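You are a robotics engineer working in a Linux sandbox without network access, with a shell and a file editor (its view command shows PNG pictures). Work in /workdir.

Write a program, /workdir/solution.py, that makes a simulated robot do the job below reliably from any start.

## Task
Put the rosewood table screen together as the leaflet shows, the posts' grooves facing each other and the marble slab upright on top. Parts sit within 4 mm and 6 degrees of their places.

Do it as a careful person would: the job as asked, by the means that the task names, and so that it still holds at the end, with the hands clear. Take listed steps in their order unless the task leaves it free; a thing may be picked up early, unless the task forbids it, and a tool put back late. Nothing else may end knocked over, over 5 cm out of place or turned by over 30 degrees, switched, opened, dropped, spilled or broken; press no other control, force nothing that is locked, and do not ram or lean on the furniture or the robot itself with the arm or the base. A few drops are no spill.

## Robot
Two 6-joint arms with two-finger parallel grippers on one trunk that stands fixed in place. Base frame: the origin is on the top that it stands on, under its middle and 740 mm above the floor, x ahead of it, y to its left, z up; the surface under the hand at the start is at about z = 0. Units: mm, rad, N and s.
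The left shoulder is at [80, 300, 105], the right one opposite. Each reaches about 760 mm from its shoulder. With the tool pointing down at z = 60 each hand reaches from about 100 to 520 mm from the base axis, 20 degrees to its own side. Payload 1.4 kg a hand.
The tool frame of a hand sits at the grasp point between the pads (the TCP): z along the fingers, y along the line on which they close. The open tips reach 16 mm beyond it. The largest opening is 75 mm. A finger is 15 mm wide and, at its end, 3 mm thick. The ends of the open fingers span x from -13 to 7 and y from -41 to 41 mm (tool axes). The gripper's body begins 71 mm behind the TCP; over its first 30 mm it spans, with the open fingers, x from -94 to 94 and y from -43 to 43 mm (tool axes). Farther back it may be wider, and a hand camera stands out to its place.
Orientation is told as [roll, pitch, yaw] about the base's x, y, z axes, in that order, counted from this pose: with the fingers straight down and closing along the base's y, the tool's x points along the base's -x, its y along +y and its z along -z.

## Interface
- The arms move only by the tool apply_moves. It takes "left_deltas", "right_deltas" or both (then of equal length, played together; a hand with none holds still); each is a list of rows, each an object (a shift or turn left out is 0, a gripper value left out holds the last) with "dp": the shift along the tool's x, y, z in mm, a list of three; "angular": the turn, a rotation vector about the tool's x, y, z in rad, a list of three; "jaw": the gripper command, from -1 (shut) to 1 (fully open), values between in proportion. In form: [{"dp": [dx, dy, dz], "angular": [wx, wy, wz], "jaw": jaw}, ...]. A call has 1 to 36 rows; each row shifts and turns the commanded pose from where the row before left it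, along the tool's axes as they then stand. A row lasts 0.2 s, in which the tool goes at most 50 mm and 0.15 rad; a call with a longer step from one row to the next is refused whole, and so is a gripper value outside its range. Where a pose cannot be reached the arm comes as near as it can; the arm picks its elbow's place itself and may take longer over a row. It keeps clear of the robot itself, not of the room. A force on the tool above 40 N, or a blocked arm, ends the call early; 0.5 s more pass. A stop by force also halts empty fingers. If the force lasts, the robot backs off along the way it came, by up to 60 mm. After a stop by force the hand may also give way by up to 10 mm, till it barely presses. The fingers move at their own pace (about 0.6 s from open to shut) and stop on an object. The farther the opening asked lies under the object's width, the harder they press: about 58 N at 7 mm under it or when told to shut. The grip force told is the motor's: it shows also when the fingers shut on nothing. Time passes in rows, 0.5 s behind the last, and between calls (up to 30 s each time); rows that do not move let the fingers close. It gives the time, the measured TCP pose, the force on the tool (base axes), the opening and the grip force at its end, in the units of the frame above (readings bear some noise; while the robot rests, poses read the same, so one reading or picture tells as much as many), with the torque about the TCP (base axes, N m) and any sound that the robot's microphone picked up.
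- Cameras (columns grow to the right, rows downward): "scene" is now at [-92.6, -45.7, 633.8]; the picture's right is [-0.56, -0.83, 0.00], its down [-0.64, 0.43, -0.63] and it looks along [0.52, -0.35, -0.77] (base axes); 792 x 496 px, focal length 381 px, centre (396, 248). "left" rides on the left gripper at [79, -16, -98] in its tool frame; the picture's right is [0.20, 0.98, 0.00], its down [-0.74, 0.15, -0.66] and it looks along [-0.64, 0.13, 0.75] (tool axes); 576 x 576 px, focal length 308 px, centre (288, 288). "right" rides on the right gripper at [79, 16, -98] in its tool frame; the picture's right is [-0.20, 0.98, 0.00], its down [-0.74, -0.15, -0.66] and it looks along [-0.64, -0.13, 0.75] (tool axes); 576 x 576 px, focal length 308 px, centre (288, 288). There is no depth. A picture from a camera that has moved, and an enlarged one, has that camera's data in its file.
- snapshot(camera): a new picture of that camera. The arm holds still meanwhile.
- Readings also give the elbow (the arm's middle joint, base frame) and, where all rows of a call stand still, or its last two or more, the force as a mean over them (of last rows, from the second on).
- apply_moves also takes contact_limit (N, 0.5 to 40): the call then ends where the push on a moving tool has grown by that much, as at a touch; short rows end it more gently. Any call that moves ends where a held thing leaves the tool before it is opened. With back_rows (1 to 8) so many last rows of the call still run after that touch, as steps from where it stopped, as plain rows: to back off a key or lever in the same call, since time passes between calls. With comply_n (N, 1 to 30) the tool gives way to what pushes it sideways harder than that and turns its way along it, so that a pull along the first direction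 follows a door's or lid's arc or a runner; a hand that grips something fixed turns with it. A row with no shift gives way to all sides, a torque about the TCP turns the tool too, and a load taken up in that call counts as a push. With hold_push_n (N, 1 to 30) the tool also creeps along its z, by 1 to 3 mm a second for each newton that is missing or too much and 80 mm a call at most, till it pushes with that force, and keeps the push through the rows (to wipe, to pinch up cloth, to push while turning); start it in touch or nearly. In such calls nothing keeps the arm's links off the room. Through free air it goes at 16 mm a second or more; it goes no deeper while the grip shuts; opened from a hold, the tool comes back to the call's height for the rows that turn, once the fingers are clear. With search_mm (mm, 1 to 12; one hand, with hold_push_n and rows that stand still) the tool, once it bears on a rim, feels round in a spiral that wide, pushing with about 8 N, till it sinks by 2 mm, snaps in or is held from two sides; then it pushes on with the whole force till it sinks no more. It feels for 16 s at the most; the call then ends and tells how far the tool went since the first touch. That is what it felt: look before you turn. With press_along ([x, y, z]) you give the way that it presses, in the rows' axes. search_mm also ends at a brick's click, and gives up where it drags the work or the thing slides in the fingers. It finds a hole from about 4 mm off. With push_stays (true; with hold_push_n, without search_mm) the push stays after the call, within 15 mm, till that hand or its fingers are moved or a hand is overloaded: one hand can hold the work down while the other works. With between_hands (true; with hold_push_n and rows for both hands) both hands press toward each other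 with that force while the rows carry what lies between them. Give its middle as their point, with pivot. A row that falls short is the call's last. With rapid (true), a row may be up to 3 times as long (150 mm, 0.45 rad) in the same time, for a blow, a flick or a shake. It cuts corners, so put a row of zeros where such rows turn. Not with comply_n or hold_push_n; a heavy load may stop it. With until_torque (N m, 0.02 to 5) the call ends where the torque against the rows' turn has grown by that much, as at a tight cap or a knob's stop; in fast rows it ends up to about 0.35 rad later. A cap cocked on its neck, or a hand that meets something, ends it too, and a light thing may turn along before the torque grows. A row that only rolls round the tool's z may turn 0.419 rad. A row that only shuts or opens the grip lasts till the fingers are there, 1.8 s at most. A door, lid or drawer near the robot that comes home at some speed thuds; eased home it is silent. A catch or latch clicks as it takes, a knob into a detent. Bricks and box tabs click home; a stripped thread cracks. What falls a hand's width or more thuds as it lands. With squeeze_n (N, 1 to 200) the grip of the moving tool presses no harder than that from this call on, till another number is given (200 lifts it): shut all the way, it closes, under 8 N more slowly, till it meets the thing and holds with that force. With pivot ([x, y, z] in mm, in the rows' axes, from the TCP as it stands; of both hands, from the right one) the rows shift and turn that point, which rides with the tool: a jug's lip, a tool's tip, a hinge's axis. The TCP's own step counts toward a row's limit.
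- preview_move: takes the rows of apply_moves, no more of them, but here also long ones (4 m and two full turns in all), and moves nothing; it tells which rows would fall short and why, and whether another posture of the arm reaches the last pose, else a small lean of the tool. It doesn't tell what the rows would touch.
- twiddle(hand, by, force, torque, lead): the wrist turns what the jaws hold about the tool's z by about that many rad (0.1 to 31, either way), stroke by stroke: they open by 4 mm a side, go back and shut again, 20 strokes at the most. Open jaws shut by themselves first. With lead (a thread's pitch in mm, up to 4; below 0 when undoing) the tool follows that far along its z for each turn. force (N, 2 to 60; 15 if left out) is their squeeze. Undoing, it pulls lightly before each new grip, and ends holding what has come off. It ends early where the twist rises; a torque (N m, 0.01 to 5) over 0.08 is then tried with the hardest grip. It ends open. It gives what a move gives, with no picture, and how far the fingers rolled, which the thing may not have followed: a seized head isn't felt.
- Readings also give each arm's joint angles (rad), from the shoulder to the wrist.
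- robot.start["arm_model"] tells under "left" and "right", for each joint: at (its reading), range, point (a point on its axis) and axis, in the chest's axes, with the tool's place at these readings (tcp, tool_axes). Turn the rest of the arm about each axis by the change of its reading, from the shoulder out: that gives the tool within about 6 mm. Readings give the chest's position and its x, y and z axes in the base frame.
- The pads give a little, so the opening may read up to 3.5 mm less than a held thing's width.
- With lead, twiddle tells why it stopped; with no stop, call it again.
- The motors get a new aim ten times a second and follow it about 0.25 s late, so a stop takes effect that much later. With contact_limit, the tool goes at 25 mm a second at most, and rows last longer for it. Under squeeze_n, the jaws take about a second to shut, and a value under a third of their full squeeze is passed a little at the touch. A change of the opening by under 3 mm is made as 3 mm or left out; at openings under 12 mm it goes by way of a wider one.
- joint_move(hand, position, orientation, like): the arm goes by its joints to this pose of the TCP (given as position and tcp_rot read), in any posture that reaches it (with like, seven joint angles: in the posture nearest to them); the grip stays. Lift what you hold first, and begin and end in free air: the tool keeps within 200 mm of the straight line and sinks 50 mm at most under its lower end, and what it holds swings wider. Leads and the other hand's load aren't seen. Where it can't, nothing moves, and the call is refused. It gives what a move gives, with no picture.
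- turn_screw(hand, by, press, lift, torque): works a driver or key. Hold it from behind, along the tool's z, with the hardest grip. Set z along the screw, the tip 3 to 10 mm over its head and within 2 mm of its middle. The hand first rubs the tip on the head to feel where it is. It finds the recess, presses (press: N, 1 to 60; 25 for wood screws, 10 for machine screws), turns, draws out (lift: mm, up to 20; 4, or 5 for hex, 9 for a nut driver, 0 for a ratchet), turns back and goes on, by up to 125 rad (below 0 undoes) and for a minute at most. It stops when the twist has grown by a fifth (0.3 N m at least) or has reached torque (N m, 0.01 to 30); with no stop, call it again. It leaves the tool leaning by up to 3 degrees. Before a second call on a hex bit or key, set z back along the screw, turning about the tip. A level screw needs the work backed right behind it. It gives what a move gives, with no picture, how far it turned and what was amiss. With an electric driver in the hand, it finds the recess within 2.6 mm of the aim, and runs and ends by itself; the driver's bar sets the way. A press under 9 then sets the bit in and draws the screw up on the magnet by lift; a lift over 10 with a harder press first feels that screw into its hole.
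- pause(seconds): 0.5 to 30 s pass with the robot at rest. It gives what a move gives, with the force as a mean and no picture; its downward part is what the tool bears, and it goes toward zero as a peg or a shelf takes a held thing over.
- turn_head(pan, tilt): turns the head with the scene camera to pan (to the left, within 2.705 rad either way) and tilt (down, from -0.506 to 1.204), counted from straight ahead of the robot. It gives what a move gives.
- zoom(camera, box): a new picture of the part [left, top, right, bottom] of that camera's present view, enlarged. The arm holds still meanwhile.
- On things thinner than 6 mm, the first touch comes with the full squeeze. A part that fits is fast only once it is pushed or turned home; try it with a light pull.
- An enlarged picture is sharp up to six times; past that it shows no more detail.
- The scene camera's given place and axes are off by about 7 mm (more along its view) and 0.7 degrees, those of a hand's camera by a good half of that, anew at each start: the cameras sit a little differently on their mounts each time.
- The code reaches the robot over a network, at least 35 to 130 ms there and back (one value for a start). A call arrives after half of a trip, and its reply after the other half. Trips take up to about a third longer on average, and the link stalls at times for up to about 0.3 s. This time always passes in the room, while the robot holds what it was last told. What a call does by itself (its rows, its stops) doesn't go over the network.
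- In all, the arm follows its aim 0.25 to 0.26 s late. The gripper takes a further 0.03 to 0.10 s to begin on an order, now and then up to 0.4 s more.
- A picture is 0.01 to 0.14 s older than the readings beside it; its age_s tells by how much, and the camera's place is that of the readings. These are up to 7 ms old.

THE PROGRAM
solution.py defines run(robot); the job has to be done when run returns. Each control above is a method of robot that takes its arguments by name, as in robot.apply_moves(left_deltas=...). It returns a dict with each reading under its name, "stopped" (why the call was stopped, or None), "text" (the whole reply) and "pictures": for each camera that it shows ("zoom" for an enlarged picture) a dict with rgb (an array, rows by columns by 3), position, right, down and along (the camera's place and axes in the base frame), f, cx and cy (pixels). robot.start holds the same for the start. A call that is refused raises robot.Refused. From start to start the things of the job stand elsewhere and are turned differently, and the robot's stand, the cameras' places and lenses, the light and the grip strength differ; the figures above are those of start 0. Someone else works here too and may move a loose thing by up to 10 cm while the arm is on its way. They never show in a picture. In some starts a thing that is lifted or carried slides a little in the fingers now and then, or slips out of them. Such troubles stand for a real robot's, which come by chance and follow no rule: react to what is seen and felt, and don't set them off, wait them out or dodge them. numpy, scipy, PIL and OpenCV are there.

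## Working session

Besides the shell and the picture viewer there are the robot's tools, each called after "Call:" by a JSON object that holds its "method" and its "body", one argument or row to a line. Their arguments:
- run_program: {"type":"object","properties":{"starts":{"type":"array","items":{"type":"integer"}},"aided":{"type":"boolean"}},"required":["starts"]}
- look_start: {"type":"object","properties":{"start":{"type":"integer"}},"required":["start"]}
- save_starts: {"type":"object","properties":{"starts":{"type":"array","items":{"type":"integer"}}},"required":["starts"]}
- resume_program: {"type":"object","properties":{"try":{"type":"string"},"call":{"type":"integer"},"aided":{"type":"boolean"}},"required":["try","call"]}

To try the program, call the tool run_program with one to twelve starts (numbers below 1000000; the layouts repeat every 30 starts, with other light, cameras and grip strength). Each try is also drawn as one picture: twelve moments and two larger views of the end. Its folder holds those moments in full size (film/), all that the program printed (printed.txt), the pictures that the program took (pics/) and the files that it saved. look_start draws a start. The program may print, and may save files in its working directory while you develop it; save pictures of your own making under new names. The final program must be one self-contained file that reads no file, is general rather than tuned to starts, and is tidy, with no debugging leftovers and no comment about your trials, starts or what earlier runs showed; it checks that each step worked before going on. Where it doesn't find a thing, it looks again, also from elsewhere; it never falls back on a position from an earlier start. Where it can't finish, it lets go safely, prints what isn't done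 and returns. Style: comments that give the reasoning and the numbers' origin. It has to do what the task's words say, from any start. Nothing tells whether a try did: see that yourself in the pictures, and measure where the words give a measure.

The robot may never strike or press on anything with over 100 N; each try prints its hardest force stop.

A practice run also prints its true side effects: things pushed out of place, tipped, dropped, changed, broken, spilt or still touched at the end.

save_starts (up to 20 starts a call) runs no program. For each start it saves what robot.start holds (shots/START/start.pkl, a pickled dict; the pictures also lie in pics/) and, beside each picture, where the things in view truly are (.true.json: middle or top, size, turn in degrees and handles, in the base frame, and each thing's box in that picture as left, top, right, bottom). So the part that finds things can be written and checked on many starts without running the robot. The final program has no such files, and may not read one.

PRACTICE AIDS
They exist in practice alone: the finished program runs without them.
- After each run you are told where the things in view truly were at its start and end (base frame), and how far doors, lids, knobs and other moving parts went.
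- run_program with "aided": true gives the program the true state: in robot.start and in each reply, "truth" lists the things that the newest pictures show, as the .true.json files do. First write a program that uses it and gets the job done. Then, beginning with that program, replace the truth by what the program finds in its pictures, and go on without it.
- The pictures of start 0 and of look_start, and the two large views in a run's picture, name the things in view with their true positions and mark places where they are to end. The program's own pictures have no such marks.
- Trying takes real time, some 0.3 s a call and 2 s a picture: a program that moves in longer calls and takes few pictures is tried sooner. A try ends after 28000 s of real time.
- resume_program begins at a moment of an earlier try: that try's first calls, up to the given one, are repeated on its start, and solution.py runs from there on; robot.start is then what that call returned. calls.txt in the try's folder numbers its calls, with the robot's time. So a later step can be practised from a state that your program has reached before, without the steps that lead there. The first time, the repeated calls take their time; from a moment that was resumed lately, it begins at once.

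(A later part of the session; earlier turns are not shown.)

View /workdir/runs/051_start152/film.png

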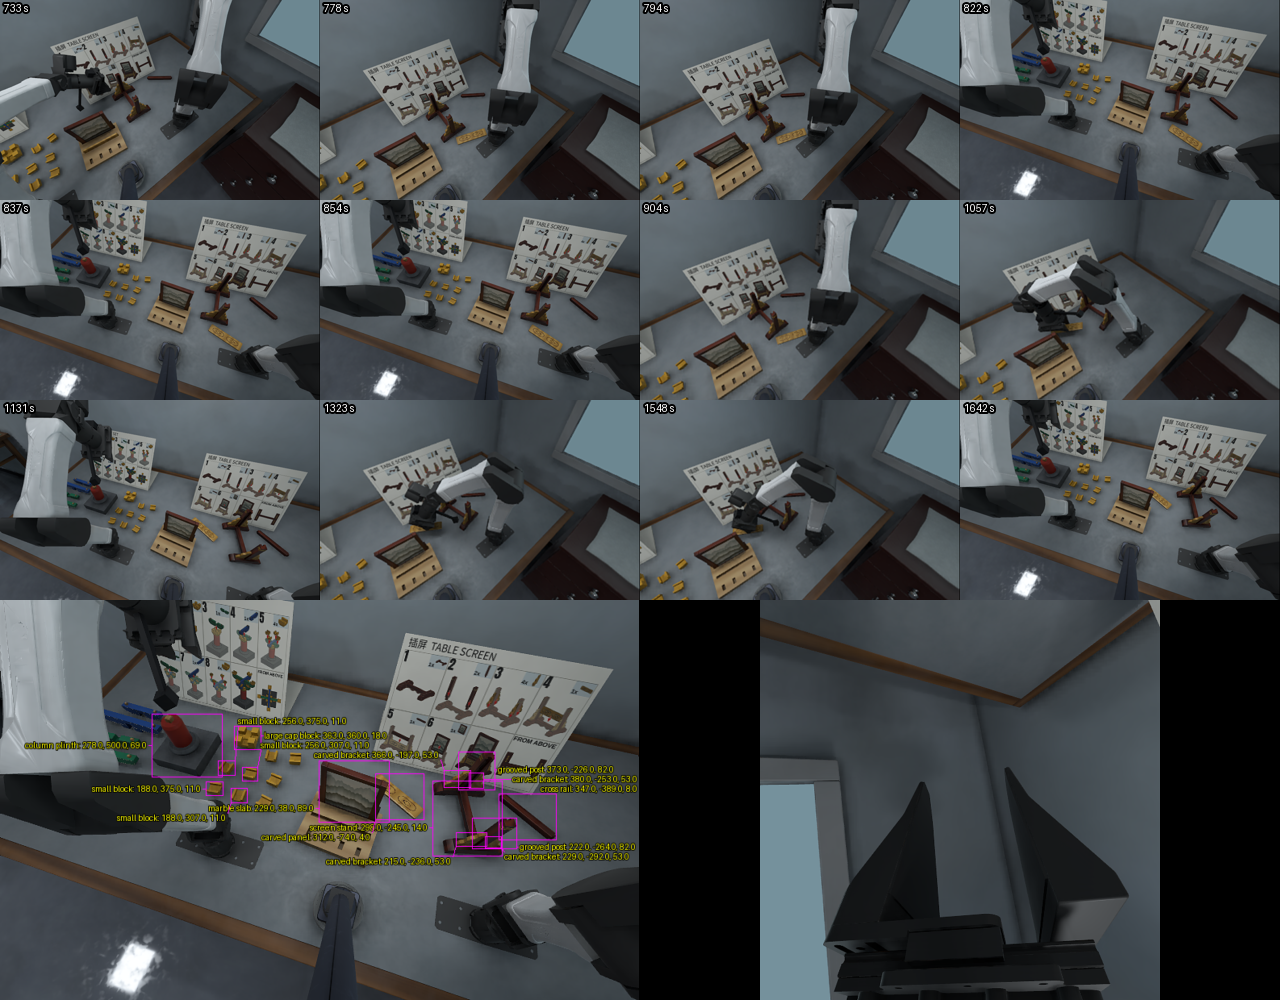

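```bash
cd /workdir; ls; wc -l src/*.py; cat src/g_plan.py
```

```text
dev
pics
runs
shots
solution.py
src
start0
   231 src/a_geometry.py
   138 src/b_parts.py
   147 src/c_body.py
   192 src/d_belief.py
   384 src/e_vision.py
   116 src/f_grasps.py
   590 src/g_plan.py
   171 src/h_arm.py
   361 src/i_eyes.py
   559 src/j_job.py
  2889 total
# ---------------------------------------------------------------------------------------------
# Where an arm has room
# ---------------------------------------------------------------------------------------------

TIGHT = 2.5            # least clearance of a hand that creeps, guided by a close look
ROOMY = 18.0           # clearance on the way: a moving arm trails its aim and cuts corners
SLACK_NOW, SLACK_LATER = 0.07, 0.13    # rad to spare in the joints, now and for later steps
WALL = 3000.0
DETOURS = np.array([(0, 0, 40), (0, 0, 90), (0, 0, 150), (60, 0, 40), (-60, 0, 40), (0, 60, 40), (0, -60, 40),
                    (40, 90, 120), (40, -90, 120)])    # shifts of the hand that may lead round an obstacle


def grown(points, margin):
    """Outline from above of the points, with a margin round it."""
    angles = np.arange(16 if margin else 1) * np.pi / 8
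    points = points[:, None, :2] + margin * np.c_[np.cos(angles), np.sin(angles)]
    return cv2.convexHull(points.reshape(-1, 2).astype(np.float32))[:, 0]


def prisms_of(bodies, margin=0.0):
    """Outline from above and height of each solid."""
    solids = [apply(pose, solid) for body, pose in bodies for solid in body.solids]
    return [(grown(solid, margin), solid[:, 2].max() + margin) for solid in solids]


def bodies_of(scene, without=()):
    return [(shape_of(name), pose) for name, pose in scene.items() if name not in without]


def open_skin(side, grasp):
    return hand_skin(side, grasp.opening)


def laden_skin(side, grasp, name):
    return np.vstack([hand_skin(side, grasp.width), apply(inverse(grasp.pose), shape_of(name).skin)])


class Space:
    """Obstacles as a relief with 1 mm cells.  Nothing here overhangs, so up is always free.

    `terraces` are nested outlines with the height that is to be kept inside them; outside the
    first there is wall.  `arm` is the linkage that is to move among the obstacles.
    """

    def __init__(self, prisms, terraces=(), arm=None):
        self.prisms, self.terraces, self.arm = sorted(prisms, key=lambda prism: prism[1]), terraces, arm
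        outlines = np.vstack([outline for outline, _ in terraces or prisms])
        self.origin = outlines.min(0) - 45
        self.size = (outlines.max(0) + 45 - self.origin).astype(int)
        self.reliefs = {}

    def relief(self, margin):
        """Heights in tenths of a millimetre, grown by the margin."""
        if margin not in self.reliefs:
            heights = np.full(self.size[::-1], 10 * (WALL if self.terraces else -WALL), np.int16)
            for outline, top in self.terraces:
                cv2.fillConvexPoly(heights, (outline - self.origin).astype(np.int32), 10 * (top + margin))
            for outline, top in self.prisms:
                outline = np.round((outline - self.origin) * 8).astype(np.int32)
                cv2.fillConvexPoly(heights, outline, 10 * float(top + margin), shift=3)
                cv2.polylines(heights, [outline], True, 10 * float(top + margin), int(2 * margin), shift=3)
            self.reliefs[margin] = heights
        return self.reliefs[margin]

    def clear(self, points, margin, table=True):
        """Whether all points (along the last axis but one) keep the margin, also from the table."""
        x = np.clip(points[..., 0] + (0.5 - self.origin[0]), 0, self.size[0] - 1).astype(int)
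        y = np.clip(points[..., 1] + (0.5 - self.origin[1]), 0, self.size[1] - 1).astype(int)
        heights = self.relief(margin)[y, x] / 10
        return (points[..., 2] > (np.maximum(heights, margin) if table else heights)).all(-1)

    def tightness(self, side, grasp, hand):
        """Cost of how near the hand, shut or open, comes to anything."""
        skin = apply(hand, np.vstack([hand_skin(side, grasp.width), open_skin(side, grasp)]))
        cost = np.inf
        for margin, then in ((TIGHT, 3.0), (4.0, 1.0), (6.5, 0.0)):
            if skin[:, 2].min() < TIGHT or not self.clear(skin, margin, table=False):
                break
            cost = then
        return cost

    def fits(self, q, skin, margin, table=True, arm_margin=ROOMY):
        """Whether the arm, with these points on its tool, is in reach and clear, for each row of q."""
        # To be held back does no harm, so for a pick in a tight spot it may be risked.
        good = (slack(q) > 0.03) & ~self.arm.guarded(q, min(2 * margin - 7, 10))
        links = self.arm.links(q[good])
        arm = np.concatenate([apply(links[link], LINKS[link].skin[::3]) for link in (2, 3)], 1)
        good[good] = self.clear(apply(links[-1], skin), margin, table) & self.clear(arm, max(margin, arm_margin))
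        return good

    def strain(self, hands, rise, least):
        """Cost of reaching each of these tool poses and of rising from it; infinite if impossible."""
        spare = np.minimum(*(slack(self.arm.joints(shift(z=z) @ hands)) for z in (0, rise)))
        far = np.linalg.norm(hands[..., :2, 3] - self.arm.base[:2, 3], axis=-1)
        # Far out the arm is softer and less exact.  Keeping to one arm saves getting to know the other.
        cost = 20 * np.maximum(0.28 - spare, 0) + np.maximum(far - 420, 0) / 80 + 0.5 * (self.arm.side == 'left')
        return np.where(spare > least, cost, np.inf)

    def reach(self, grasp, poses, rise, least, margin):
        """Cost of holding a part at each of many poses; the check of the clearance is coarse."""
        hands = poses @ grasp.pose
        cost = self.strain(hands, rise, least)
        good = np.isfinite(cost)
        skin = open_skin(self.arm.side, grasp)[::17]
        good[good] = self.fits(self.arm.joints(hands[good]), skin, margin, table=False)
        return np.where(good, cost + grasp.cost, np.inf)

    def way_out(self, hand, skin):
        """Shifts to the corners of a way from a tight spot into free air, or None."""
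        way = self.straight_way(hand, skin)
        if way is not None:
            return way[None]
        if self.fits(self.arm.joints(shift(z=[4]) @ hand), skin, TIGHT - 0.5)[0]:
            for rise in (40 * UP, 64 * UP):
                way = self.straight_way(shift(*rise) @ hand, skin)
                if way is not None:
                    return np.array([rise, rise + way])
        return None

    def straight_way(self, hand, skin):
        """The shift along a short straight way into free air, or None."""
        # The fingers close along a level line, and slide off a part at right angles to it.
        level = apply(turn(Z, np.array([0, 4, 1, 3, 5, 7, 2, 6]) * np.pi / 4), np.cross(hand[None, :3, 1], UP))[:, 0]
        ways = [UP] + [unit(way + rise * UP) for rise in (1.5, 0.5, 0) for way in level]
        found = []
        for way in ways:
            steps = np.arange(1, 45)[:, None] * 4.0 * way
            q = self.arm.joints(shift(*steps.T) @ hand)
            for k in range(1, min([len(steps)] + [end for end, _ in found]), 2):
                if slack(q[k]) < 0.05 or not self.fits(q[k - 1:k + 1], skin, TIGHT - 0.5).all():
                    break
                if self.fits(q[k:k + 1], skin, ROOMY + 2)[0]:
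                    found.append((k - 8, steps[k]))    # a later way has to be 30 mm shorter to win
                    break
        return found[-1][1] if found else None

    def route(self, start, goal, skin, margin):
        """Joint angles of the corners of the shortest free way through some likely postures, or None."""
        ends = np.clip([start, goal], JOINT_LOW + 0.04, JOINT_HIGH - 0.04)    # either may be at a limit
        aside = self.arm.joints(shift(*DETOURS.T)[:, None] @ self.arm.tool(ends)).reshape(-1, 6)
        reared = [q + share * (np.r_[q[0], PARKED[1:4], q[4:]] - q) for q in ends for share in (0.35, 0.7, 1)]
        lifted = [q - [0, shoulder, elbow, 0, 0, 0] for q in ends
                  for shoulder, elbow in ((0.15, 0), (0.3, 0), (0.5, 0), (0.3, -0.1), (0.6, -0.15), (0, 0.2))]
        nodes = np.vstack([aside, reared, lifted, *(np.r_[q[0], PARKED[1:]] for q in ends)])
        nodes = np.vstack([ends, nodes[self.fits(nodes, skin, margin) & (slack(nodes) > 0.05)]])
        lengths = np.linalg.norm((nodes[:, None] - nodes) * [1, 1, 1, 0.6, 0.5, 0.3], axis=2) + 0.1

        @functools.cache
        def free(i, j):
            way = self.arm.between(nodes[i], nodes[j], 12)
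            return all(self.fits(way[k::4], skin, margin, arm_margin=margin).all() for k in (2, 0, 1, 3))

        # Checking a leg is slow, so only those of the shortest way are checked, and struck out.
        while (onward := dijkstra(lengths, indices=1, return_predecessors=True)[1])[0] >= 0:
            path = [0]
            while path[-1] != 1:
                path.append(onward[path[-1]])
            blocked = next((leg for leg in zip(path, path[1:]) if not free(*leg)), None)
            if blocked is None:
                return [*nodes[path[1:-1]], goal]
            lengths[blocked] = lengths[blocked[::-1]] = np.inf
        return None


def inside(outline, points):
    normals = (np.roll(outline, -1, 0) - outline)[:, ::-1] * [-1, 1]
    return (points[..., :2] @ normals.T >= (outline * normals).sum(1)).all(-1)


class Room:
    """What is not part of the job: the robot's fixed parts, the resting arm, other kits and walls."""

    def __init__(self, belief, parked, first_reach):
        self.belief, self.parked, self.first_reach = belief, parked, first_reach
        self.known = np.zeros((0, 3))
        self.limits = self.top = self.terraces = None

    def widen(self, scene):
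        """Table and room are convex, so all is safe that lies between things known to be safe."""
        middle = np.mean([pose[:3, 3] for name, pose in scene.items() if kind_of(name) != 'leaflet'], 0)
        for name, pose in scene.items():
            if kind_of(name) != 'leaflet':
                self.known = np.vstack([self.known, apply(pose, shape_of(name).corners)])
            elif abs(inverse(pose)[0] @ [*middle, 1]) < 340:    # not the leaflet of the next kit
                self.known = np.vstack([self.known, apply(pose, box((-210, 210), [0], [0]))])
        # The robot stands on the table, too.  The things lie well inside the table's rim.
        feet = np.clip(self.known, [30, -300, 0], [30, 300, 0])
        points = np.vstack([self.known, feet])
        self.top = grown(points, 45)
        # A robot is set up where it can turn about: its elbows stand out by 190 mm.
        turrets = np.array([arm.base[:3, 3] for arm in NOMINAL.values()])
        self.limits = grown(np.vstack([grown(points, 170), grown(self.first_reach, 30), grown(turrets, 215)]), 0)
        # Beyond this kit's place stands another: small blocks nearby, a column farther off.
        self.terraces = [(self.limits, 150.0), (grown(points, 170), 40.0), (self.top, -WALL)]

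    def farther_out(self, side):
        """The resting posture, turned away from the other arm as far as the room is known to be free."""
        best, outward = self.parked[side], np.sign(NOMINAL[side].base[1, 3])
        for yaw in np.arange(best[0] * outward + 0.1, 0.85, 0.1):
            q = np.r_[yaw * outward, best[1:]]
            if not all(inside(self.limits, apply(pose, body.corners)).all()
                       for body, pose in NOMINAL[side].bodies(q, WIDEST)):
                break
            best = q
        return best

    def spots(self, step):
        """A grid of poses on the table, within good reach of an arm."""
        places = np.mgrid[100:560:step, -640:640:step].reshape(2, -1).T
        away = np.min([np.linalg.norm(places - arm.base[:2, 3], axis=1) for arm in NOMINAL.values()], 0)
        places = places[inside(self.top, places) & (away < 440)]
        return (shift(*places.T)[:, None] @ turn(Z, np.arange(0, 360, 15) * DEG)).reshape(-1, 4, 4)

    def space(self, side, bodies):
        """The space for this arm, or for a thing on the table (side None)."""
        resting = [piece for other in SIDES if side not in (None, other)
                   for piece in self.belief.linkage(other).bodies(self.parked[other], WIDEST)]
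        # The robot holds an arm back when it comes within some 28 mm of the other.
        prisms = prisms_of(bodies + self.belief.fixed_bodies()) + prisms_of(resting, 28.0)
        return Space(prisms, self.terraces, side and self.belief.linkage(side))


# ---------------------------------------------------------------------------------------------
# Planning.  Costs are on one scale, on which an extra pick and place is ten.
# ---------------------------------------------------------------------------------------------

HOVER = 8.0            # height over the mouth of a seat at which a part is lined up
LIFT_OUT = SLOT_DEPTH + HOVER
EXTRA_MOVE = 10.0
TOPPLING = ('bracket', 'panel')
# Degrees by which the hand may lean sideways, as the pads will square the part up: away from the
# slab, which stands right beside the panel, or toward a part at the limit of its reach.
LEANS = {'panel': (0, 5, -5, 7, -7, 9, -9)}
# Heights from which a bar may slide home by itself, as the hand cannot always follow between the posts.
# The panel always does: pushed down with a tenon beside its groove, it would wedge 16 mm above its seat.
DROPS = {'panel': range(24, 33, 4), 'rail': range(0, 37, 4)}
OUT_OF_REACH = 35.0    # a seat for which the stand will have to be dragged, with its parts in it

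# One pick and place.  `hand` is the tool's pose at the pick and `goal` the part's at the end, both
# in the base frame; the part is let go `drop` above the goal, which lies in `seat`, if in any.
# `ways` lead into free air: from the pick, from the lifted part, from the entry and from the goal.
Move = namedtuple('Move', 'name side grasp hand goal seat drop ways', defaults=[None])
NO_MOVE = (np.inf, None)


def entry_of(name, pose, seated):
    """Where a part waits before it goes down to this pose; a bracket also keeps off its post."""
    kind = kind_of(name)
    if not seated:
        return shift(z=LIFT_OUT) @ pose
    return shift(z=TRAVEL[kind] + HOVER) @ pose @ shift(x=-4.0 * (kind == 'bracket'))


def frame_of(seats):
    """The stand with parts in these seats, in its own frame."""
    return Space(prisms_of(bodies_of({'stand': np.eye(4), **{seat: SEATS[seat] for seat in seats}})))


def free_ways(*ends):
    """The ways into free air from these (space, pose of the hand, skin); None if one is blocked."""
    ways = []
    for space, hand, skin in ends:
        ways.append(space.way_out(hand, skin))
        if ways[-1] is None:
            return None
    return ways


def cheapest(options):
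    """Tuples that begin with a cost: the finite ones, cheapest first."""
    return sorted((option for option in options if np.isfinite(option[0])), key=lambda option: option[0])
< truncated lines 291-376 >
...hand off the table when it rests there."""
        rest = self.rest_of(name, as_it_lies)
        return [(side, number) for side in SIDES for number, grasp in enumerate(GRASPS[kind_of(name)])
                if rest is not None and apply(rest @ grasp.pose, open_skin(side, grasp))[:, 2].min() > TIGHT]

    def beginnings(self, name, gone):
        """{key: rough cost} of getting a thing into the hand, at once or with a new grip."""
        costs = {key: cost for key, (cost, _) in self.picks(name, gone).items()}
        extra = EXTRA_MOVE * (2.0 if kind_of(name) == 'bracket' else 1.2)    # a standing bracket may topple
        return {**{key: extra + min(costs.values(), default=np.inf) for key in self.table_keys(name)}, **costs}

    def holds(self, seat, pose, present, stands, keys, least):
        """{key: (cost for each pose of the stand, drop)} for holding a part at a pose on the stand."""
        kind, frame, found = kind_of(seat), frame_of(present), {}
        for side, number in keys:
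            grasp, space = GRASPS[kind][number], self.space(side, self.assembly | self.gone_by(seat) | self.low)
            for drop in DROPS.get(kind, [0]) if grasp.square else ():
                end = shift(z=drop) @ pose
                tight = frame.tightness(side, grasp, end @ grasp.pose)
                if np.isfinite(tight):
                    cost = space.reach(grasp, stands @ end, TRAVEL[kind] + HOVER + 14 - drop, least, 100 * least)
                    found[side, number] = cost + tight + drop / 6, drop
                    break
        return found

    def endings(self, seat, present, stands, keys, least):
        """Options (cost for each pose of the stand, key, pose on the stand, drop) for a seat."""
        kind = kind_of(seat)
        poses = [(SEATS[seat] @ symmetry, 0.0) for symmetry in SYMMETRIES[kind]]
        if kind == 'post' and seat not in self.standing:
            # A hand that has raised a post is on its groove's side, where the other post may be.
            # The tenon is square, so the post can be set in facing away and turned afterwards.
            tops = [(side, n) for side in SIDES for n, grasp in enumerate(GRASPS[kind]) if grasp.pose[2, 3] > 105]
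            right = self.holds(seat, SEATS[seat], present, stands, tops, least)
            for wrong in SEATS[seat] @ turn(Z, np.array([90, -90, 180]) * DEG):
                twists = [cost + right[key][0] for key, (cost, _) in
                          self.holds(seat, wrong, present, stands, right, least).items()]
                if twists:
                    poses.append((wrong, EXTRA_MOVE + np.min(twists, 0)))
        return [(cost + extra, key, pose, drop) for pose, extra in poses
                for key, (cost, drop) in self.holds(seat, pose, present, stands, keys, least).items()]

    def ways_out(self, name, key):
        """The ways into free air from a pick, for the open hand and the laden one; None if blocked."""
        if (name, key) not in self.known_ways:
            side, grasp, hand = key[0], GRASPS[kind_of(name)][key[1]], self.picks(name)[key][1]
            lifted = entry_of(name, hand @ inverse(grasp.pose), name in self.standing.values()) @ grasp.pose
            self.known_ways[name, key] = free_ways(
                (self.space(side), hand, open_skin(side, grasp)),
                (self.space(side, frozenset([name])), lifted, laden_skin(side, grasp, name)))
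        return self.known_ways[name, key]

    def takeable(self, name, options, count):
        """The first few options (cost, key, ...) whose picks have a way out."""
        return itertools.islice((option for option in options if self.ways_out(name, option[1])), count)

    def first_passable(self, name, options, seat, helps=bool):
        """(cost, move) for the cheapest of the options (cost, key, goal, drop) that has free ways."""
        for cost, key, goal, drop in self.takeable(name, cheapest(options), 16):
            side, grasp, hand = key[0], GRASPS[kind_of(name)][key[1]], self.picks(name)[key][1]
            during, laden = self.space(side, frozenset([name])), laden_skin(side, grasp, name)
            after = self.room.space(side, bodies_of({**self.scene, name: goal}))
            entry = entry_of(name, goal, bool(seat)) @ grasp.pose
            ways_in = free_ways((during, entry, laden),
                                (after, shift(z=drop) @ goal @ grasp.pose, open_skin(side, grasp)))
            if ways_in:
                move = Move(name, side, grasp, hand, goal, seat, drop, self.ways_out(name, key) + ways_in)
                lifted = entry_of(name, hand @ inverse(grasp.pose), name in self.standing.values()) @ grasp.pose
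                start, end = (during.arm.joints(shift(*way[-1]) @ at) for way, at in zip(move.ways[1:3], (lifted, entry)))
                if during.route(start, end, laden[::5], 12.0) and helps(move):
                    return cost, move
        return NO_MOVE

    def is_free(self, name, poses, margin, without=frozenset()):
        """Whether the table is free for a thing at each of these poses."""
        skin = apply(poses, shape_of(name).skin[::5])
        return (self.space(None, without | {name}).clear(skin, margin, table=False)
                & inside(self.room.top, skin[:, ::5]).all(1))

    def at_table(self, name, key, poses):
        space = self.space(key[0], frozenset([name]))
        return space.reach(GRASPS[kind_of(name)][key[1]], poses, LIFT_OUT + 12, SLACK_LATER, 14.0)

    def lay(self, name, poses, then, helps=bool, as_it_lies=False):
        """(cost, move) that sets a thing down at one of the poses; `then` is what follows on each."""
        poses, then, options = poses[np.isfinite(then)], then[np.isfinite(then)], []
        keys = set(self.table_keys(name, as_it_lies))
        picks = [(cost, key) for key, (cost, _) in self.picks(name).items() if key in keys]
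        # Beside the best spot another good one is offered, as a spot may turn out to be walled in.
        random = np.random.default_rng(len(self.failed))
        for cost, key in picks if len(poses) else ():
            costs = cost + self.at_table(name, key, poses) + then
            other = (costs + random.uniform(0, 4, len(poses))).argmin()
            options += [(costs[k], key, poses[k], 0) for k in {costs.argmin(), other}]
        return self.first_passable(name, options, None, helps)

    def relay(self, name, worth, future, helps=bool, as_it_lies=False):
        """(cost, move) that sets a thing down where it can be taken with a better grip.

        `worth` tells for each key what the rest costs; `future` is the planner for that time.
        """
        wanted = cheapest((worth.get(key, np.inf), key) for key in self.table_keys(name, as_it_lies))[:12]
        if not wanted:
            return NO_MOVE
        poses = self.room.spots(30) @ self.rest_of(name, as_it_lies)
        poses = poses[self.is_free(name, poses, 25.0) & future.is_free(name, poses, 25.0)]
        then = np.min([cost + future.at_table(name, key, poses) for cost, key in wanted], 0)
        far = np.linalg.norm(poses[:, :3, 3] - self.scene[name][:3, 3], axis=1)
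        if kind_of(name) in TOPPLING:    # should it topple, it has to be picked up from there
            then += sum(1.5 * ~self.is_free(name, poses, margin) for margin in (55.0, 85.0))
        return self.lay(name, poses, EXTRA_MOVE + then + far / 150, helps, as_it_lies)

    def options_for(self, seat, present):
        """Options (cost, key, goal, drop) for a seat with the stand where it is, and the best for each key."""
        stand, names = self.scene['stand'], self.parts_for(seat)
        keys = {key for name in names for key in [*self.picks(name), *self.table_keys(name)]}
        options = cheapest((cost[0], key, stand @ pose, drop) for cost, key, pose, drop in
                           self.endings(seat, present, stand[None], sorted(keys), SLACK_NOW))
        return options, {key: cost for cost, key, _, _ in reversed(options)}

    def set_in(self, name, seat, options):
        """(cost, move) that takes a part straight to a seat by one of these options."""
        picks = self.picks(name)
        return self.first_passable(name, [(picks[key][0] + cost, key, *more)
                                          for cost, key, *more in options if key in picks], seat)

    def part_move(self):
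        """The best move that brings a next part toward its seat with the stand where it is, or None."""
        tasks, seats = [], self.next_seats
        if not self.standing:
            # The bare stand is the same after half a turn; the order of its two seats matters.
            seats = [seats[self.outlook(self.scene['stand'] @ BOTH_WAYS, SLACK_NOW + 0.02).argmin()]]
        for seat in seats:
            options, worth = self.options_for(seat, [other for other in self.standing if other != seat])
            tasks += [(options[0][0], name, seat, options, worth) for name in self.parts_for(seat) if options]
        best = NO_MOVE
        for least, name, seat, options, _ in cheapest(tasks):
            if least < best[0]:
                best = min(best, self.set_in(name, seat, options), key=lambda found: found[0])
        for least, name, seat, options, worth in cheapest(tasks):
            if least + 1.5 * EXTRA_MOVE < best[0]:
                cost, move = self.relay(name, worth, self,
                                        lambda move: self.moved(name, move.goal).set_in(name, seat, options)[1])
                if cost + 0.5 * EXTRA_MOVE < best[0]:
                    return move
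        return best[1] or self.relay_toppled()

    def relay_toppled(self):
        """A move that lays a toppled bracket where it can be stood up again, or None."""
        for name in self.parts_for(self.next_seats[0]):
            if self.toppled(name):
                return self.relay(name, dict.fromkeys(self.table_keys(name), 0.0), self, as_it_lies=True)[1]
        return None

    def outlook(self, stands, least):
        """Cost of the rest of the job for each pose of the stand."""
        total, can_go_on, present = 0, False, list(self.filled)
        for seat in self.to_fill:
            starts = [self.beginnings(name, self.gone_by(seat)) for name in self.parts_for(seat)]
            options = self.endings(seat, present, stands, sorted({key for start in starts for key in start}), least)
            # Any of the loose parts may be the one that is left for this seat.
            cost = np.mean([np.min([np.full(len(stands), OUT_OF_REACH)] + [start[key] + cost for cost, key, _, _ in options
                                                                          if key in start], 0) for start in starts], 0)
            total, present = total + cost, present + [seat]
            can_go_on |= (cost < OUT_OF_REACH) & (seat in self.next_seats[:4 if self.standing else 1])
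        return np.where(can_go_on, total, np.inf)

    def better_places(self, go_on_here):
        """Poses for the stand that are worth the move, their costs, and the things that lie there."""
        here, stands = self.scene['stand'], self.room.spots(20)
        stands = stands[self.is_free('stand', stands, 14.0, self.assembly | self.low)]
        skin = apply(stands, SHAPES['stand'].skin[::5])
        blocks = {name: ~Space(prisms_of([(shape_of(name), self.scene[name])])).clear(skin, 14.0, table=False)
                  for name in self.low}
        offsets = inverse(here) @ stands
        effort = np.linalg.norm(offsets[:, :2, 3], axis=1) / 100 + np.abs(np.arctan2(offsets[:, 1, 0], offsets[:, 0, 0]))
        costs = self.outlook(stands, SLACK_LATER) + EXTRA_MOVE * (1 + sum(blocks.values()))
        costs += effort * (4.0 if self.standing else 0.2)
        worthwhile = costs < (self.outlook(here @ BOTH_WAYS, SLACK_NOW + 0.02).min() if go_on_here else np.inf)
        order = np.argsort(costs)[:worthwhile.sum()]
        return stands[order], costs[order], [[name for name in blocks if blocks[name][k]] for k in order]

    def lift_stand(self, goal):
        """The first move that carries the bare stand to the goal, or None."""
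        goals = goal @ BOTH_WAYS
        worth = {key: self.at_table('stand', key, goals).min() for key in self.table_keys('stand')}
        return self.lay('stand', goals, np.zeros(2))[1] or self.relay(
            'stand', worth, self, lambda move: self.moved('stand', move.goal).lay('stand', goals, np.zeros(2))[1])[1]

    def drag_stand(self, goal):
        """The first of at most three moves that drag the stand with its parts to the goal, or None."""
        start, frame = self.scene['stand'], Space(prisms_of(bodies_of({seat: SEATS[seat] for seat in self.standing})))
        way = np.concatenate([start[None], straight(start, goal, 10, 0.05)])
        if not self.is_free('stand', way[2:], 4.0, self.assembly).all():
            return None
        legs = [(self.space(side, self.assembly).reach(grasp, way, 20.0, SLACK_NOW + 0.03, 8.0)
                 + frame.tightness(side, grasp, grasp.pose), side, grasp) for side in SIDES for grasp in DRAG_GRASPS]
        at, first = 0, None
        for _ in range(3):
            ends = [at + np.isinf(np.append(costs[at:], np.inf)).argmax() - 1 for costs, _, _ in legs]
            best = max(range(len(legs)), key=lambda k: (ends[k], -legs[k][0][at:ends[k] + 1].max(initial=0)))
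            if ends[best] <= at:
                return None
            at, (_, side, grasp) = ends[best], legs[best]
            first = first or Move('stand', side, grasp, start @ grasp.pose, way[at], None, 0)
            if at == len(way) - 1:
                ways = free_ways(*((state.space(first.side), state.scene['stand'] @ first.grasp.pose, open_skin(*first[1:3]))
                                   for state in (self, self.moved('stand', first.goal))))
                return ways and first._replace(ways=[ways[0], None, None, ways[1]])
        return None

    def next_move(self, may_move_stand):
        """The best move now, or None.  Once it bears a part the stand is moved only if it has to be."""
        move = self.part_move()
        if move and (self.standing or not may_move_stand):
            return move
        tried = []
        for goal, _, in_the_way in zip(*self.better_places(bool(move))):
            if len(tried) > 25:
                break
            if any(far < 25 and angle < 0.2 for far, angle in (gap(goal, other) for other in tried)):
                continue
            tried.append(goal)
            future = self.moved('stand', goal)
            if in_the_way:
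                seat = next(seat for seat in self.to_fill if kind_of(seat) == kind_of(in_the_way[0]))
                first = self.relay(in_the_way[0], future.options_for(seat, list(self.filled))[1], future)[1]
            else:
                first = self.drag_stand(goal) if self.standing else self.lift_stand(goal)
            if first and (in_the_way or future.part_move()):
                return first
        return move
```

```bash
cd /workdir; cat src/f_grasps.py; cat src/b_parts.py
```

```text
# ---------------------------------------------------------------------------------------------
# Ways to hold each part
# ---------------------------------------------------------------------------------------------

# `pose` is the tool's in the part's frame.  A grasp that is not `square` serves only to lay a part elsewhere.
Grasp = namedtuple('Grasp', 'pose width opening cost square', defaults=[True])
TIP_HALF = 9.5         # half the width of a fingertip
TIP_CLEAR = 3.3        # left between a fingertip and what the part lies on


def grasp_at(tip, azimuth, tilt, width, cost=0.0, roll=0):
    """Grasp with the middle of the fingertips at this point of the part."""
    # The thin parts stand close together in the holder, so the fingers open less for them.
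    opening = width + (12 if width < 10 else 16)
    return Grasp(shift(*tip) @ leaning(azimuth, tilt, roll) @ shift(3.5, 0, -17), width, opening, cost)


def tip_height(floor, tilt):
    return floor + TIP_CLEAR + TIP_HALF * abs(np.sin(tilt * DEG))


def post_grasps():
    grasps = []
    for azimuth in (0, 90, 180, 270):
        half, width = (9, 20) if azimuth % 180 == 0 else (10, 18)
        # From the side: to raise a post that lies (the hand cannot be quite level over the
        # stand, hence the tilts below 90), or only to lay it down elsewhere.
        # The camera sees only up to 80 mm toward the tenon, and the mortise should be in view.
        sides = [(tilt, z, 0, max((z + 26) * np.sin(tilt * DEG) - 58, 0) / 4)
                 for tilt in (48, 55, 63, 72) for z in (34, 44, 55, 70)]
        sides += [(tilt, z, roll, 1.0 + abs(z - 55) / 25) for tilt in (70, 90, 110) for z in (15, 55, 100)
                  for roll in (0, 180) if (tilt, z, roll) != (70, 55, 0)]
        for tilt, z, roll, cost in sides:
            # Where no table is in the way, the fingers reach right past the post for a firmer hold.
            for past, extra in [(-tip_height(-half, 90 - tilt), 0.5)] + [(12, 0)] * (tilt < 70 and z < 60):
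                tip = turn(Z, azimuth * DEG)[:3, :3] @ [past, 0, z]
                grasps.append(grasp_at(tip, azimuth, tilt, width, cost + extra, roll))
        # From above: to turn a post that stands.
        for tilt in (12, 24, 36, 48):
            tip = turn(Z, azimuth * DEG)[:3, :3] @ [tilt / 5, 0, POST_LENGTH - 26]
            grasps.append(grasp_at(tip, azimuth, tilt, width, 0.5))
    return grasps


def bracket_grasps():
    """The fingers have to stay off the post, which is 1 mm from the straight edge.

    Either their sloping back edge is toward it, with the hand tilted so that this edge is
    upright, or their straight front edge is, with the camera above the post.  Where the holder
    allows neither, the bracket is stood on the table for a new grip.
    """
    table = (    # azimuth, places of the fingertips, tilts, cost
        (0, ((8, 20), (8, 30)), (0, 12, 24, 34, 42, 48, 55), 0.0),
        (0, ((3, 15),), (42, 48, 55), 1.0),
        (0, ((8, 40),), (-10, 0, 6, 12, 18, 24, 34, 42, 48, 55, 65, 75), 1.0),
        (0, ((12, 50),), (-10, 0, 8, 15, 22, 30), 1.5),
        (180, ((4.5, 20), (4.5, 30)), (-30, -20, -10, 0), 0.5),
        (180, ((6, 42),), (-50, -40, -30, -20, -10, 0, 10), 1.0),
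        (180, ((8, 50),), (-15, -10, -5, 0, 5, 10), 1.5))
    return [grasp_at((x, 0, z), azimuth, tilt, 8, cost)
            for azimuth, tips, tilts, cost in table for x, z in tips for tilt in tilts]


def toppled_bracket_grasps():
    """By the edges, at the waist or the neck, where these are parallel; tilts over 60 only shift it."""
    places = ((6.2, 23, 23.6), (12.2, 47, 11.8))    # x and z of the fingertips, and the width there
    stances = ((51, 0), (55, 0), (59, 0), (44, 180), (48, 180), (52, 180), (68, 0), (90, 0), (90, 180), (110, 0))
    return [grasp_at((x, side * -tip_height(-4, 90 - tilt), z + np.clip((tilt - 60) / 4, 0, 7)),
                     side * 90, tilt, width, 3.0, roll)._replace(square=False)
            for x, z, width in places for side in (1, -1) for tilt, roll in stances]


def bar_grasps(floor, width):
    """Panel and rail; held off the middle, the hand fits lower between the posts."""
    return [grasp_at((x, 0, tip_height(floor, tilt)), 0, tilt, width, abs(x) / 30)
            for tilt in (-15, 0, 8, 15, 22, 30, 40) for x in (-48, -36, -24, -12, 0)]


def flat_panel_grasps():
    """By the long edges, to stand it on end; from there it can be taken by its faces."""
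    grasps = [grasp_at((x, 0, tip_height(0, tilt)), 0, tilt, PANEL_HEIGHT, abs(x) / 60, roll)
              for tilt in (0, 35, 45, 55) for x in (0, -30, -60) for roll in (0, 180)]
    return [Grasp(inverse(RESTS['panel'][1]) @ pose, width, width + 10, cost, False) for pose, width, _, cost, _ in grasps]


def leaning_rail_grasps():
    """A hand that leans outward reaches farther; the pads then hold the rail by two of its edges."""
    return [Grasp(shift(z=12) @ turn(X, lean * DEG) @ shift(z=-8) @ grasp_at((0, 0, tip_height(0, tilt)), 0, tilt, 18).pose,
                  20.0, 34.0, 4.0, False) for tilt in (0, 20, 35) for lean in (-12, 12)]


def slab_grasps():
    """Over its centre of mass, as deep as the palm allows; so high up the hand has to lean."""
    return [grasp_at((x, 0, SLAB_HEIGHT - depth), 0, tilt, 14, (12 - x) / 10) for x, depth, tilt in (
        (12, 26, 34), (12, 26, 42), (12, 25, 50), (12, 22, 58), (-6, 20, 70), (-10, 17, 82))]


def stand_grasps():
    """By the middle of the beam, which is over its centre of mass."""
    return [grasp_at((0, 0, tip_height(5, tilt)), 0, tilt, 17.6, abs(tilt) / 30) for tilt in (-15, 0, 20, 35)]


def from_both_ends(grasps):
    return grasps + [grasp._replace(pose=HALF_TURN @ grasp.pose) for grasp in grasps]


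GRASPS = {'post': post_grasps(), 'bracket': bracket_grasps() + toppled_bracket_grasps(),
          'panel': from_both_ends(bar_grasps(HOLDER_TOP - SLOTS['panel'][2, 3], 8)) + flat_panel_grasps(),
          'rail': from_both_ends(bar_grasps(0, 18) + leaning_rail_grasps()),
          'slab': from_both_ends(slab_grasps()),
          'stand': from_both_ends(stand_grasps())}
# With a post in it the stand is dragged by the end of a foot, or by the beam while there is room.
DRAG_GRASPS = GRASPS['stand'] + from_both_ends([grasp_at((x, -42, tip_height(1, tilt)), 90, tilt, 28, 2.0)
                                                for x in (-POST_X, POST_X) for tilt in (44, 52)])


# ---------------------------------------------------------------------------------------------
# The kit.  All sizes were measured in enlarged pictures of the parts, to about 0.2 mm.
# ---------------------------------------------------------------------------------------------

FOOT_TOP = 27.6        # height of the stand's feet and beam
POST_X = 78.0          # centre mortises, from the middle of the stand
BRACKET_Y = 29.0       # outer mortises, from the middle of a foot
POST_LENGTH = 125.0    # above the shoulder
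TENON_X = 73.5         # ends of panel, rail and slab, from their middle
GROOVE_X = 74.0        # floors of the grooves, from the middle of the stand
PANEL_HEIGHT = 38.4
OVAL_X = 33.2          # middles of the ovals that are carved in its faces
RAIL_HEIGHT = 16.0
SLAB_HEIGHT = 165.0
HOLDER_TOP = 20.8
SLOT_DEPTH = 14.8
LEAFLET_TOP = (135.0, 265.0)    # its upper edge, behind and above the lower one


def stand_shape():
    """x along the beam, origin on the table."""
    width = (64.1, 92.0)
    end = prism([(47.8, 0), (63.3, 0), (63.3, 9), (60.9, 16.7), (47.8, 24)], X, width)
    foot = [box(width, (-47.8, 47.8), (3.9, FOOT_TOP))]
    foot += both([end, box(width, (34.5, 47.8), (0, 3.9))], Y)
    beam = box((-64.1, 64.1), (-8.8, 8.8), (14, FOOT_TOP))
    mortises = [box((-6.25, 6.25), (-6.25, 6.25), (9, FOOT_TOP)) + [POST_X, 0, 0]]
    mortises += both([box((-4.25, 4.25), (-9.25, 9.25), (13, FOOT_TOP)) + [POST_X, BRACKET_Y, 0]], Y)
    return Shape(both(foot, X) + [beam], 'rosewood', holes=both(mortises, X))


def post_shape():
    """Upright, groove toward +x, origin at the shoulder above the square tenon."""
    length = (0, POST_LENGTH)
    return Shape([box((-9, 4), (-10, 10), length), *both([box((4, 9), (4.5, 10), length)], Y),
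                  chamfered(6, 6, (-18, 0), below=(1.5, 2))], 'rosewood')


def bracket_shape():
    """Upright, straight edge toward +x, origin at the shoulder above the tenon."""
    carved = [(-16.5, 0), (-17.5, 7), (-13.5, 14.5), (-5.8, 20.5), (-5.5, 31), (-2, 40), (6, 45),
              (7, 55), (11.5, 62), (17.9, 62.7)]
    slices = [prism([low, high, (18, high[1]), (18, low[1])], Y, (-4, 4))
              for low, high in zip(carved, carved[1:])]
    return Shape(slices + [chamfered(9, 4, (-14, 0), below=(1.3, 2))], 'boxwood')


def oval(side):
    """The outer (1) or inner (-1) edge of a carved oval, from its middle."""
    angles = np.arange(-6, 7) * np.pi / 12
    end = np.c_[11.1 + (15.3 + 0.75 * side) * np.cos(angles), (10 + 0.75 * side) * np.sin(angles)]
    half = np.vstack([end, [(x, end[-1, 1]) for x in (5.5, 0, -5.5)]])
    return np.vstack([half, -half])


def panel_shape():
    """x along it, origin under its middle (as for the rail and the slab)."""
    ovals = [np.insert(oval(side) + [OVAL_X, PANEL_HEIGHT / 2], Y, 4, axis=1) for side in (1, -1)]
    return Shape([chamfered(TENON_X, 4, (0, PANEL_HEIGHT), (1.3, 2.5), (1.3, 2.5))], 'boxwood',
                 carving=both(both(ovals, X), Y))


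def rail_shape():
    section = [(y * side, z) for side in (-1, 1) for y, z in ((7.8, 0), (9, 1.2), (9, 14.8), (7.8, 16))]
    return Shape([prism(section, X, (-68.2, 68.2)),
                  chamfered(TENON_X, 4, (0, RAIL_HEIGHT), (1.3, 2), (1.3, 2))], 'rosewood', rounded=[0])


def slab_shape():
    return Shape([box((-67.8, 67.8), (-7, 7), (0, SLAB_HEIGHT)),
                  chamfered(TENON_X, 4, (0, 70), below=(1.3, 2.5))], 'rosewood')


def holder_shape():
    """x from the brackets toward the slab, origin on the table under the panel."""
    return Shape([box((-71.7, 64.6), (-86, 86), (0, HOLDER_TOP))], 'boxwood')


def leaflet_shape():
    """An easel, y away from the reader, origin under the middle of its front edge."""
    ridge = [np.multiply(LEAFLET_TOP, k / 6) for k in range(7)] + [(193, 0)]
    slices = [np.unique(prism([a, b, (b[0], 0), (a[0], 0)], X, (-210, 210)), axis=0)
              for a, b in zip(ridge, ridge[1:])]
    return Shape(slices, 'paper', step=8.0)


SHAPES = {'stand': stand_shape(), 'post': post_shape(), 'bracket': bracket_shape(),
          'panel': panel_shape(), 'rail': rail_shape(), 'slab': slab_shape(),
          'holder': holder_shape(), 'leaflet': leaflet_shape()}


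def kind_of(name):
    """Things and seats of one kind are told apart by a number: 'post1', 'post2'."""
    return name.rstrip('0123456789')


def shape_of(name):
    return SHAPES[kind_of(name)]


# How things rest on the table, with the middle of their footprint over the origin.
# The first is how a thing is delivered or set down; the others, lying along x, come only of a fall.
RESTS = {'post': [shift(53.5, 0, 9 + roll % 2) @ turn(Y, -90 * DEG) @ turn(Z, roll * 90 * DEG) for roll in range(4)],
         'bracket': [shift(z=14), *(shift(24, 0, 4) @ turn(Y, -90 * DEG) @ turn(Z, np.array([90, -90]) * DEG))],
         'panel': [shift(-PANEL_HEIGHT / 2, 0, TENON_X) @ turn(Y, 90 * DEG),
                   shift(0, PANEL_HEIGHT / 2, 4) @ turn(X, 90 * DEG), np.eye(4)],
         **{kind: [np.eye(4)] for kind in ('stand', 'rail', 'holder', 'leaflet')}}

# Where the parts stand in the holder as it is delivered.
SLOTS = {**{f'bracket{n + 1}': shift(-48, y, HOLDER_TOP) for n, y in enumerate((-60, -20, 20, 60))},
         'panel': shift(0, 0, 6) @ turn(Z, 90 * DEG), 'slab': shift(46.4, 0, 6) @ turn(Z, 90 * DEG)}

# Where they belong on the stand: grooves and straight edges face inward.
SEATS = {'post1': shift(POST_X, 0, FOOT_TOP) @ turn(Z, np.pi), 'post2': shift(-POST_X, 0, FOOT_TOP),
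         **{f'bracket{n + 1}': shift(x * POST_X, y * BRACKET_Y, FOOT_TOP) @ turn(Z, -y * 90 * DEG)
            for n, (x, y) in enumerate(((1, 1), (-1, 1), (1, -1), (-1, -1)))},
         'panel': shift(z=FOOT_TOP), 'rail': shift(z=FOOT_TOP + PANEL_HEIGHT),
         'slab': shift(z=FOOT_TOP + PANEL_HEIGHT + RAIL_HEIGHT)}
PLACES = {'holder': SLOTS, 'stand': SEATS}
BARS = ('panel', 'rail', 'slab')    # these slide down the posts' grooves
ORDER = ('post', 'bracket', *BARS)

# How far a part travels from the mouth of its mortise or grooves down to its seat.
TRAVEL = {'post': 18.0, 'bracket': 14.0, 'panel': POST_LENGTH, 'rail': POST_LENGTH - PANEL_HEIGHT,
          'slab': POST_LENGTH - PANEL_HEIGHT - RAIL_HEIGHT}

# In N, from how far the arm sags under them.
WEIGHTS = {'stand': 2.5, 'post': 0.4, 'bracket': 0.1, 'panel': 0.4, 'rail': 0.4, 'slab': 3.0}

# Turns that leave a part as it was.
HALF_TURN = turn(Z, np.pi)
BOTH_WAYS = np.array([np.eye(4), HALF_TURN])
# The panel's carving is the same upside down, too, which matters only once it has fallen over.
PANEL_TURNS = [end @ shift(z=PANEL_HEIGHT / 2) @ turn(X, angle) @ shift(z=-PANEL_HEIGHT / 2)
               for angle in (0, np.pi) for end in BOTH_WAYS]
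SYMMETRIES = {'post': BOTH_WAYS[:1], 'bracket': BOTH_WAYS[:1], 'panel': BOTH_WAYS, 'rail': BOTH_WAYS, 'slab': BOTH_WAYS}
```

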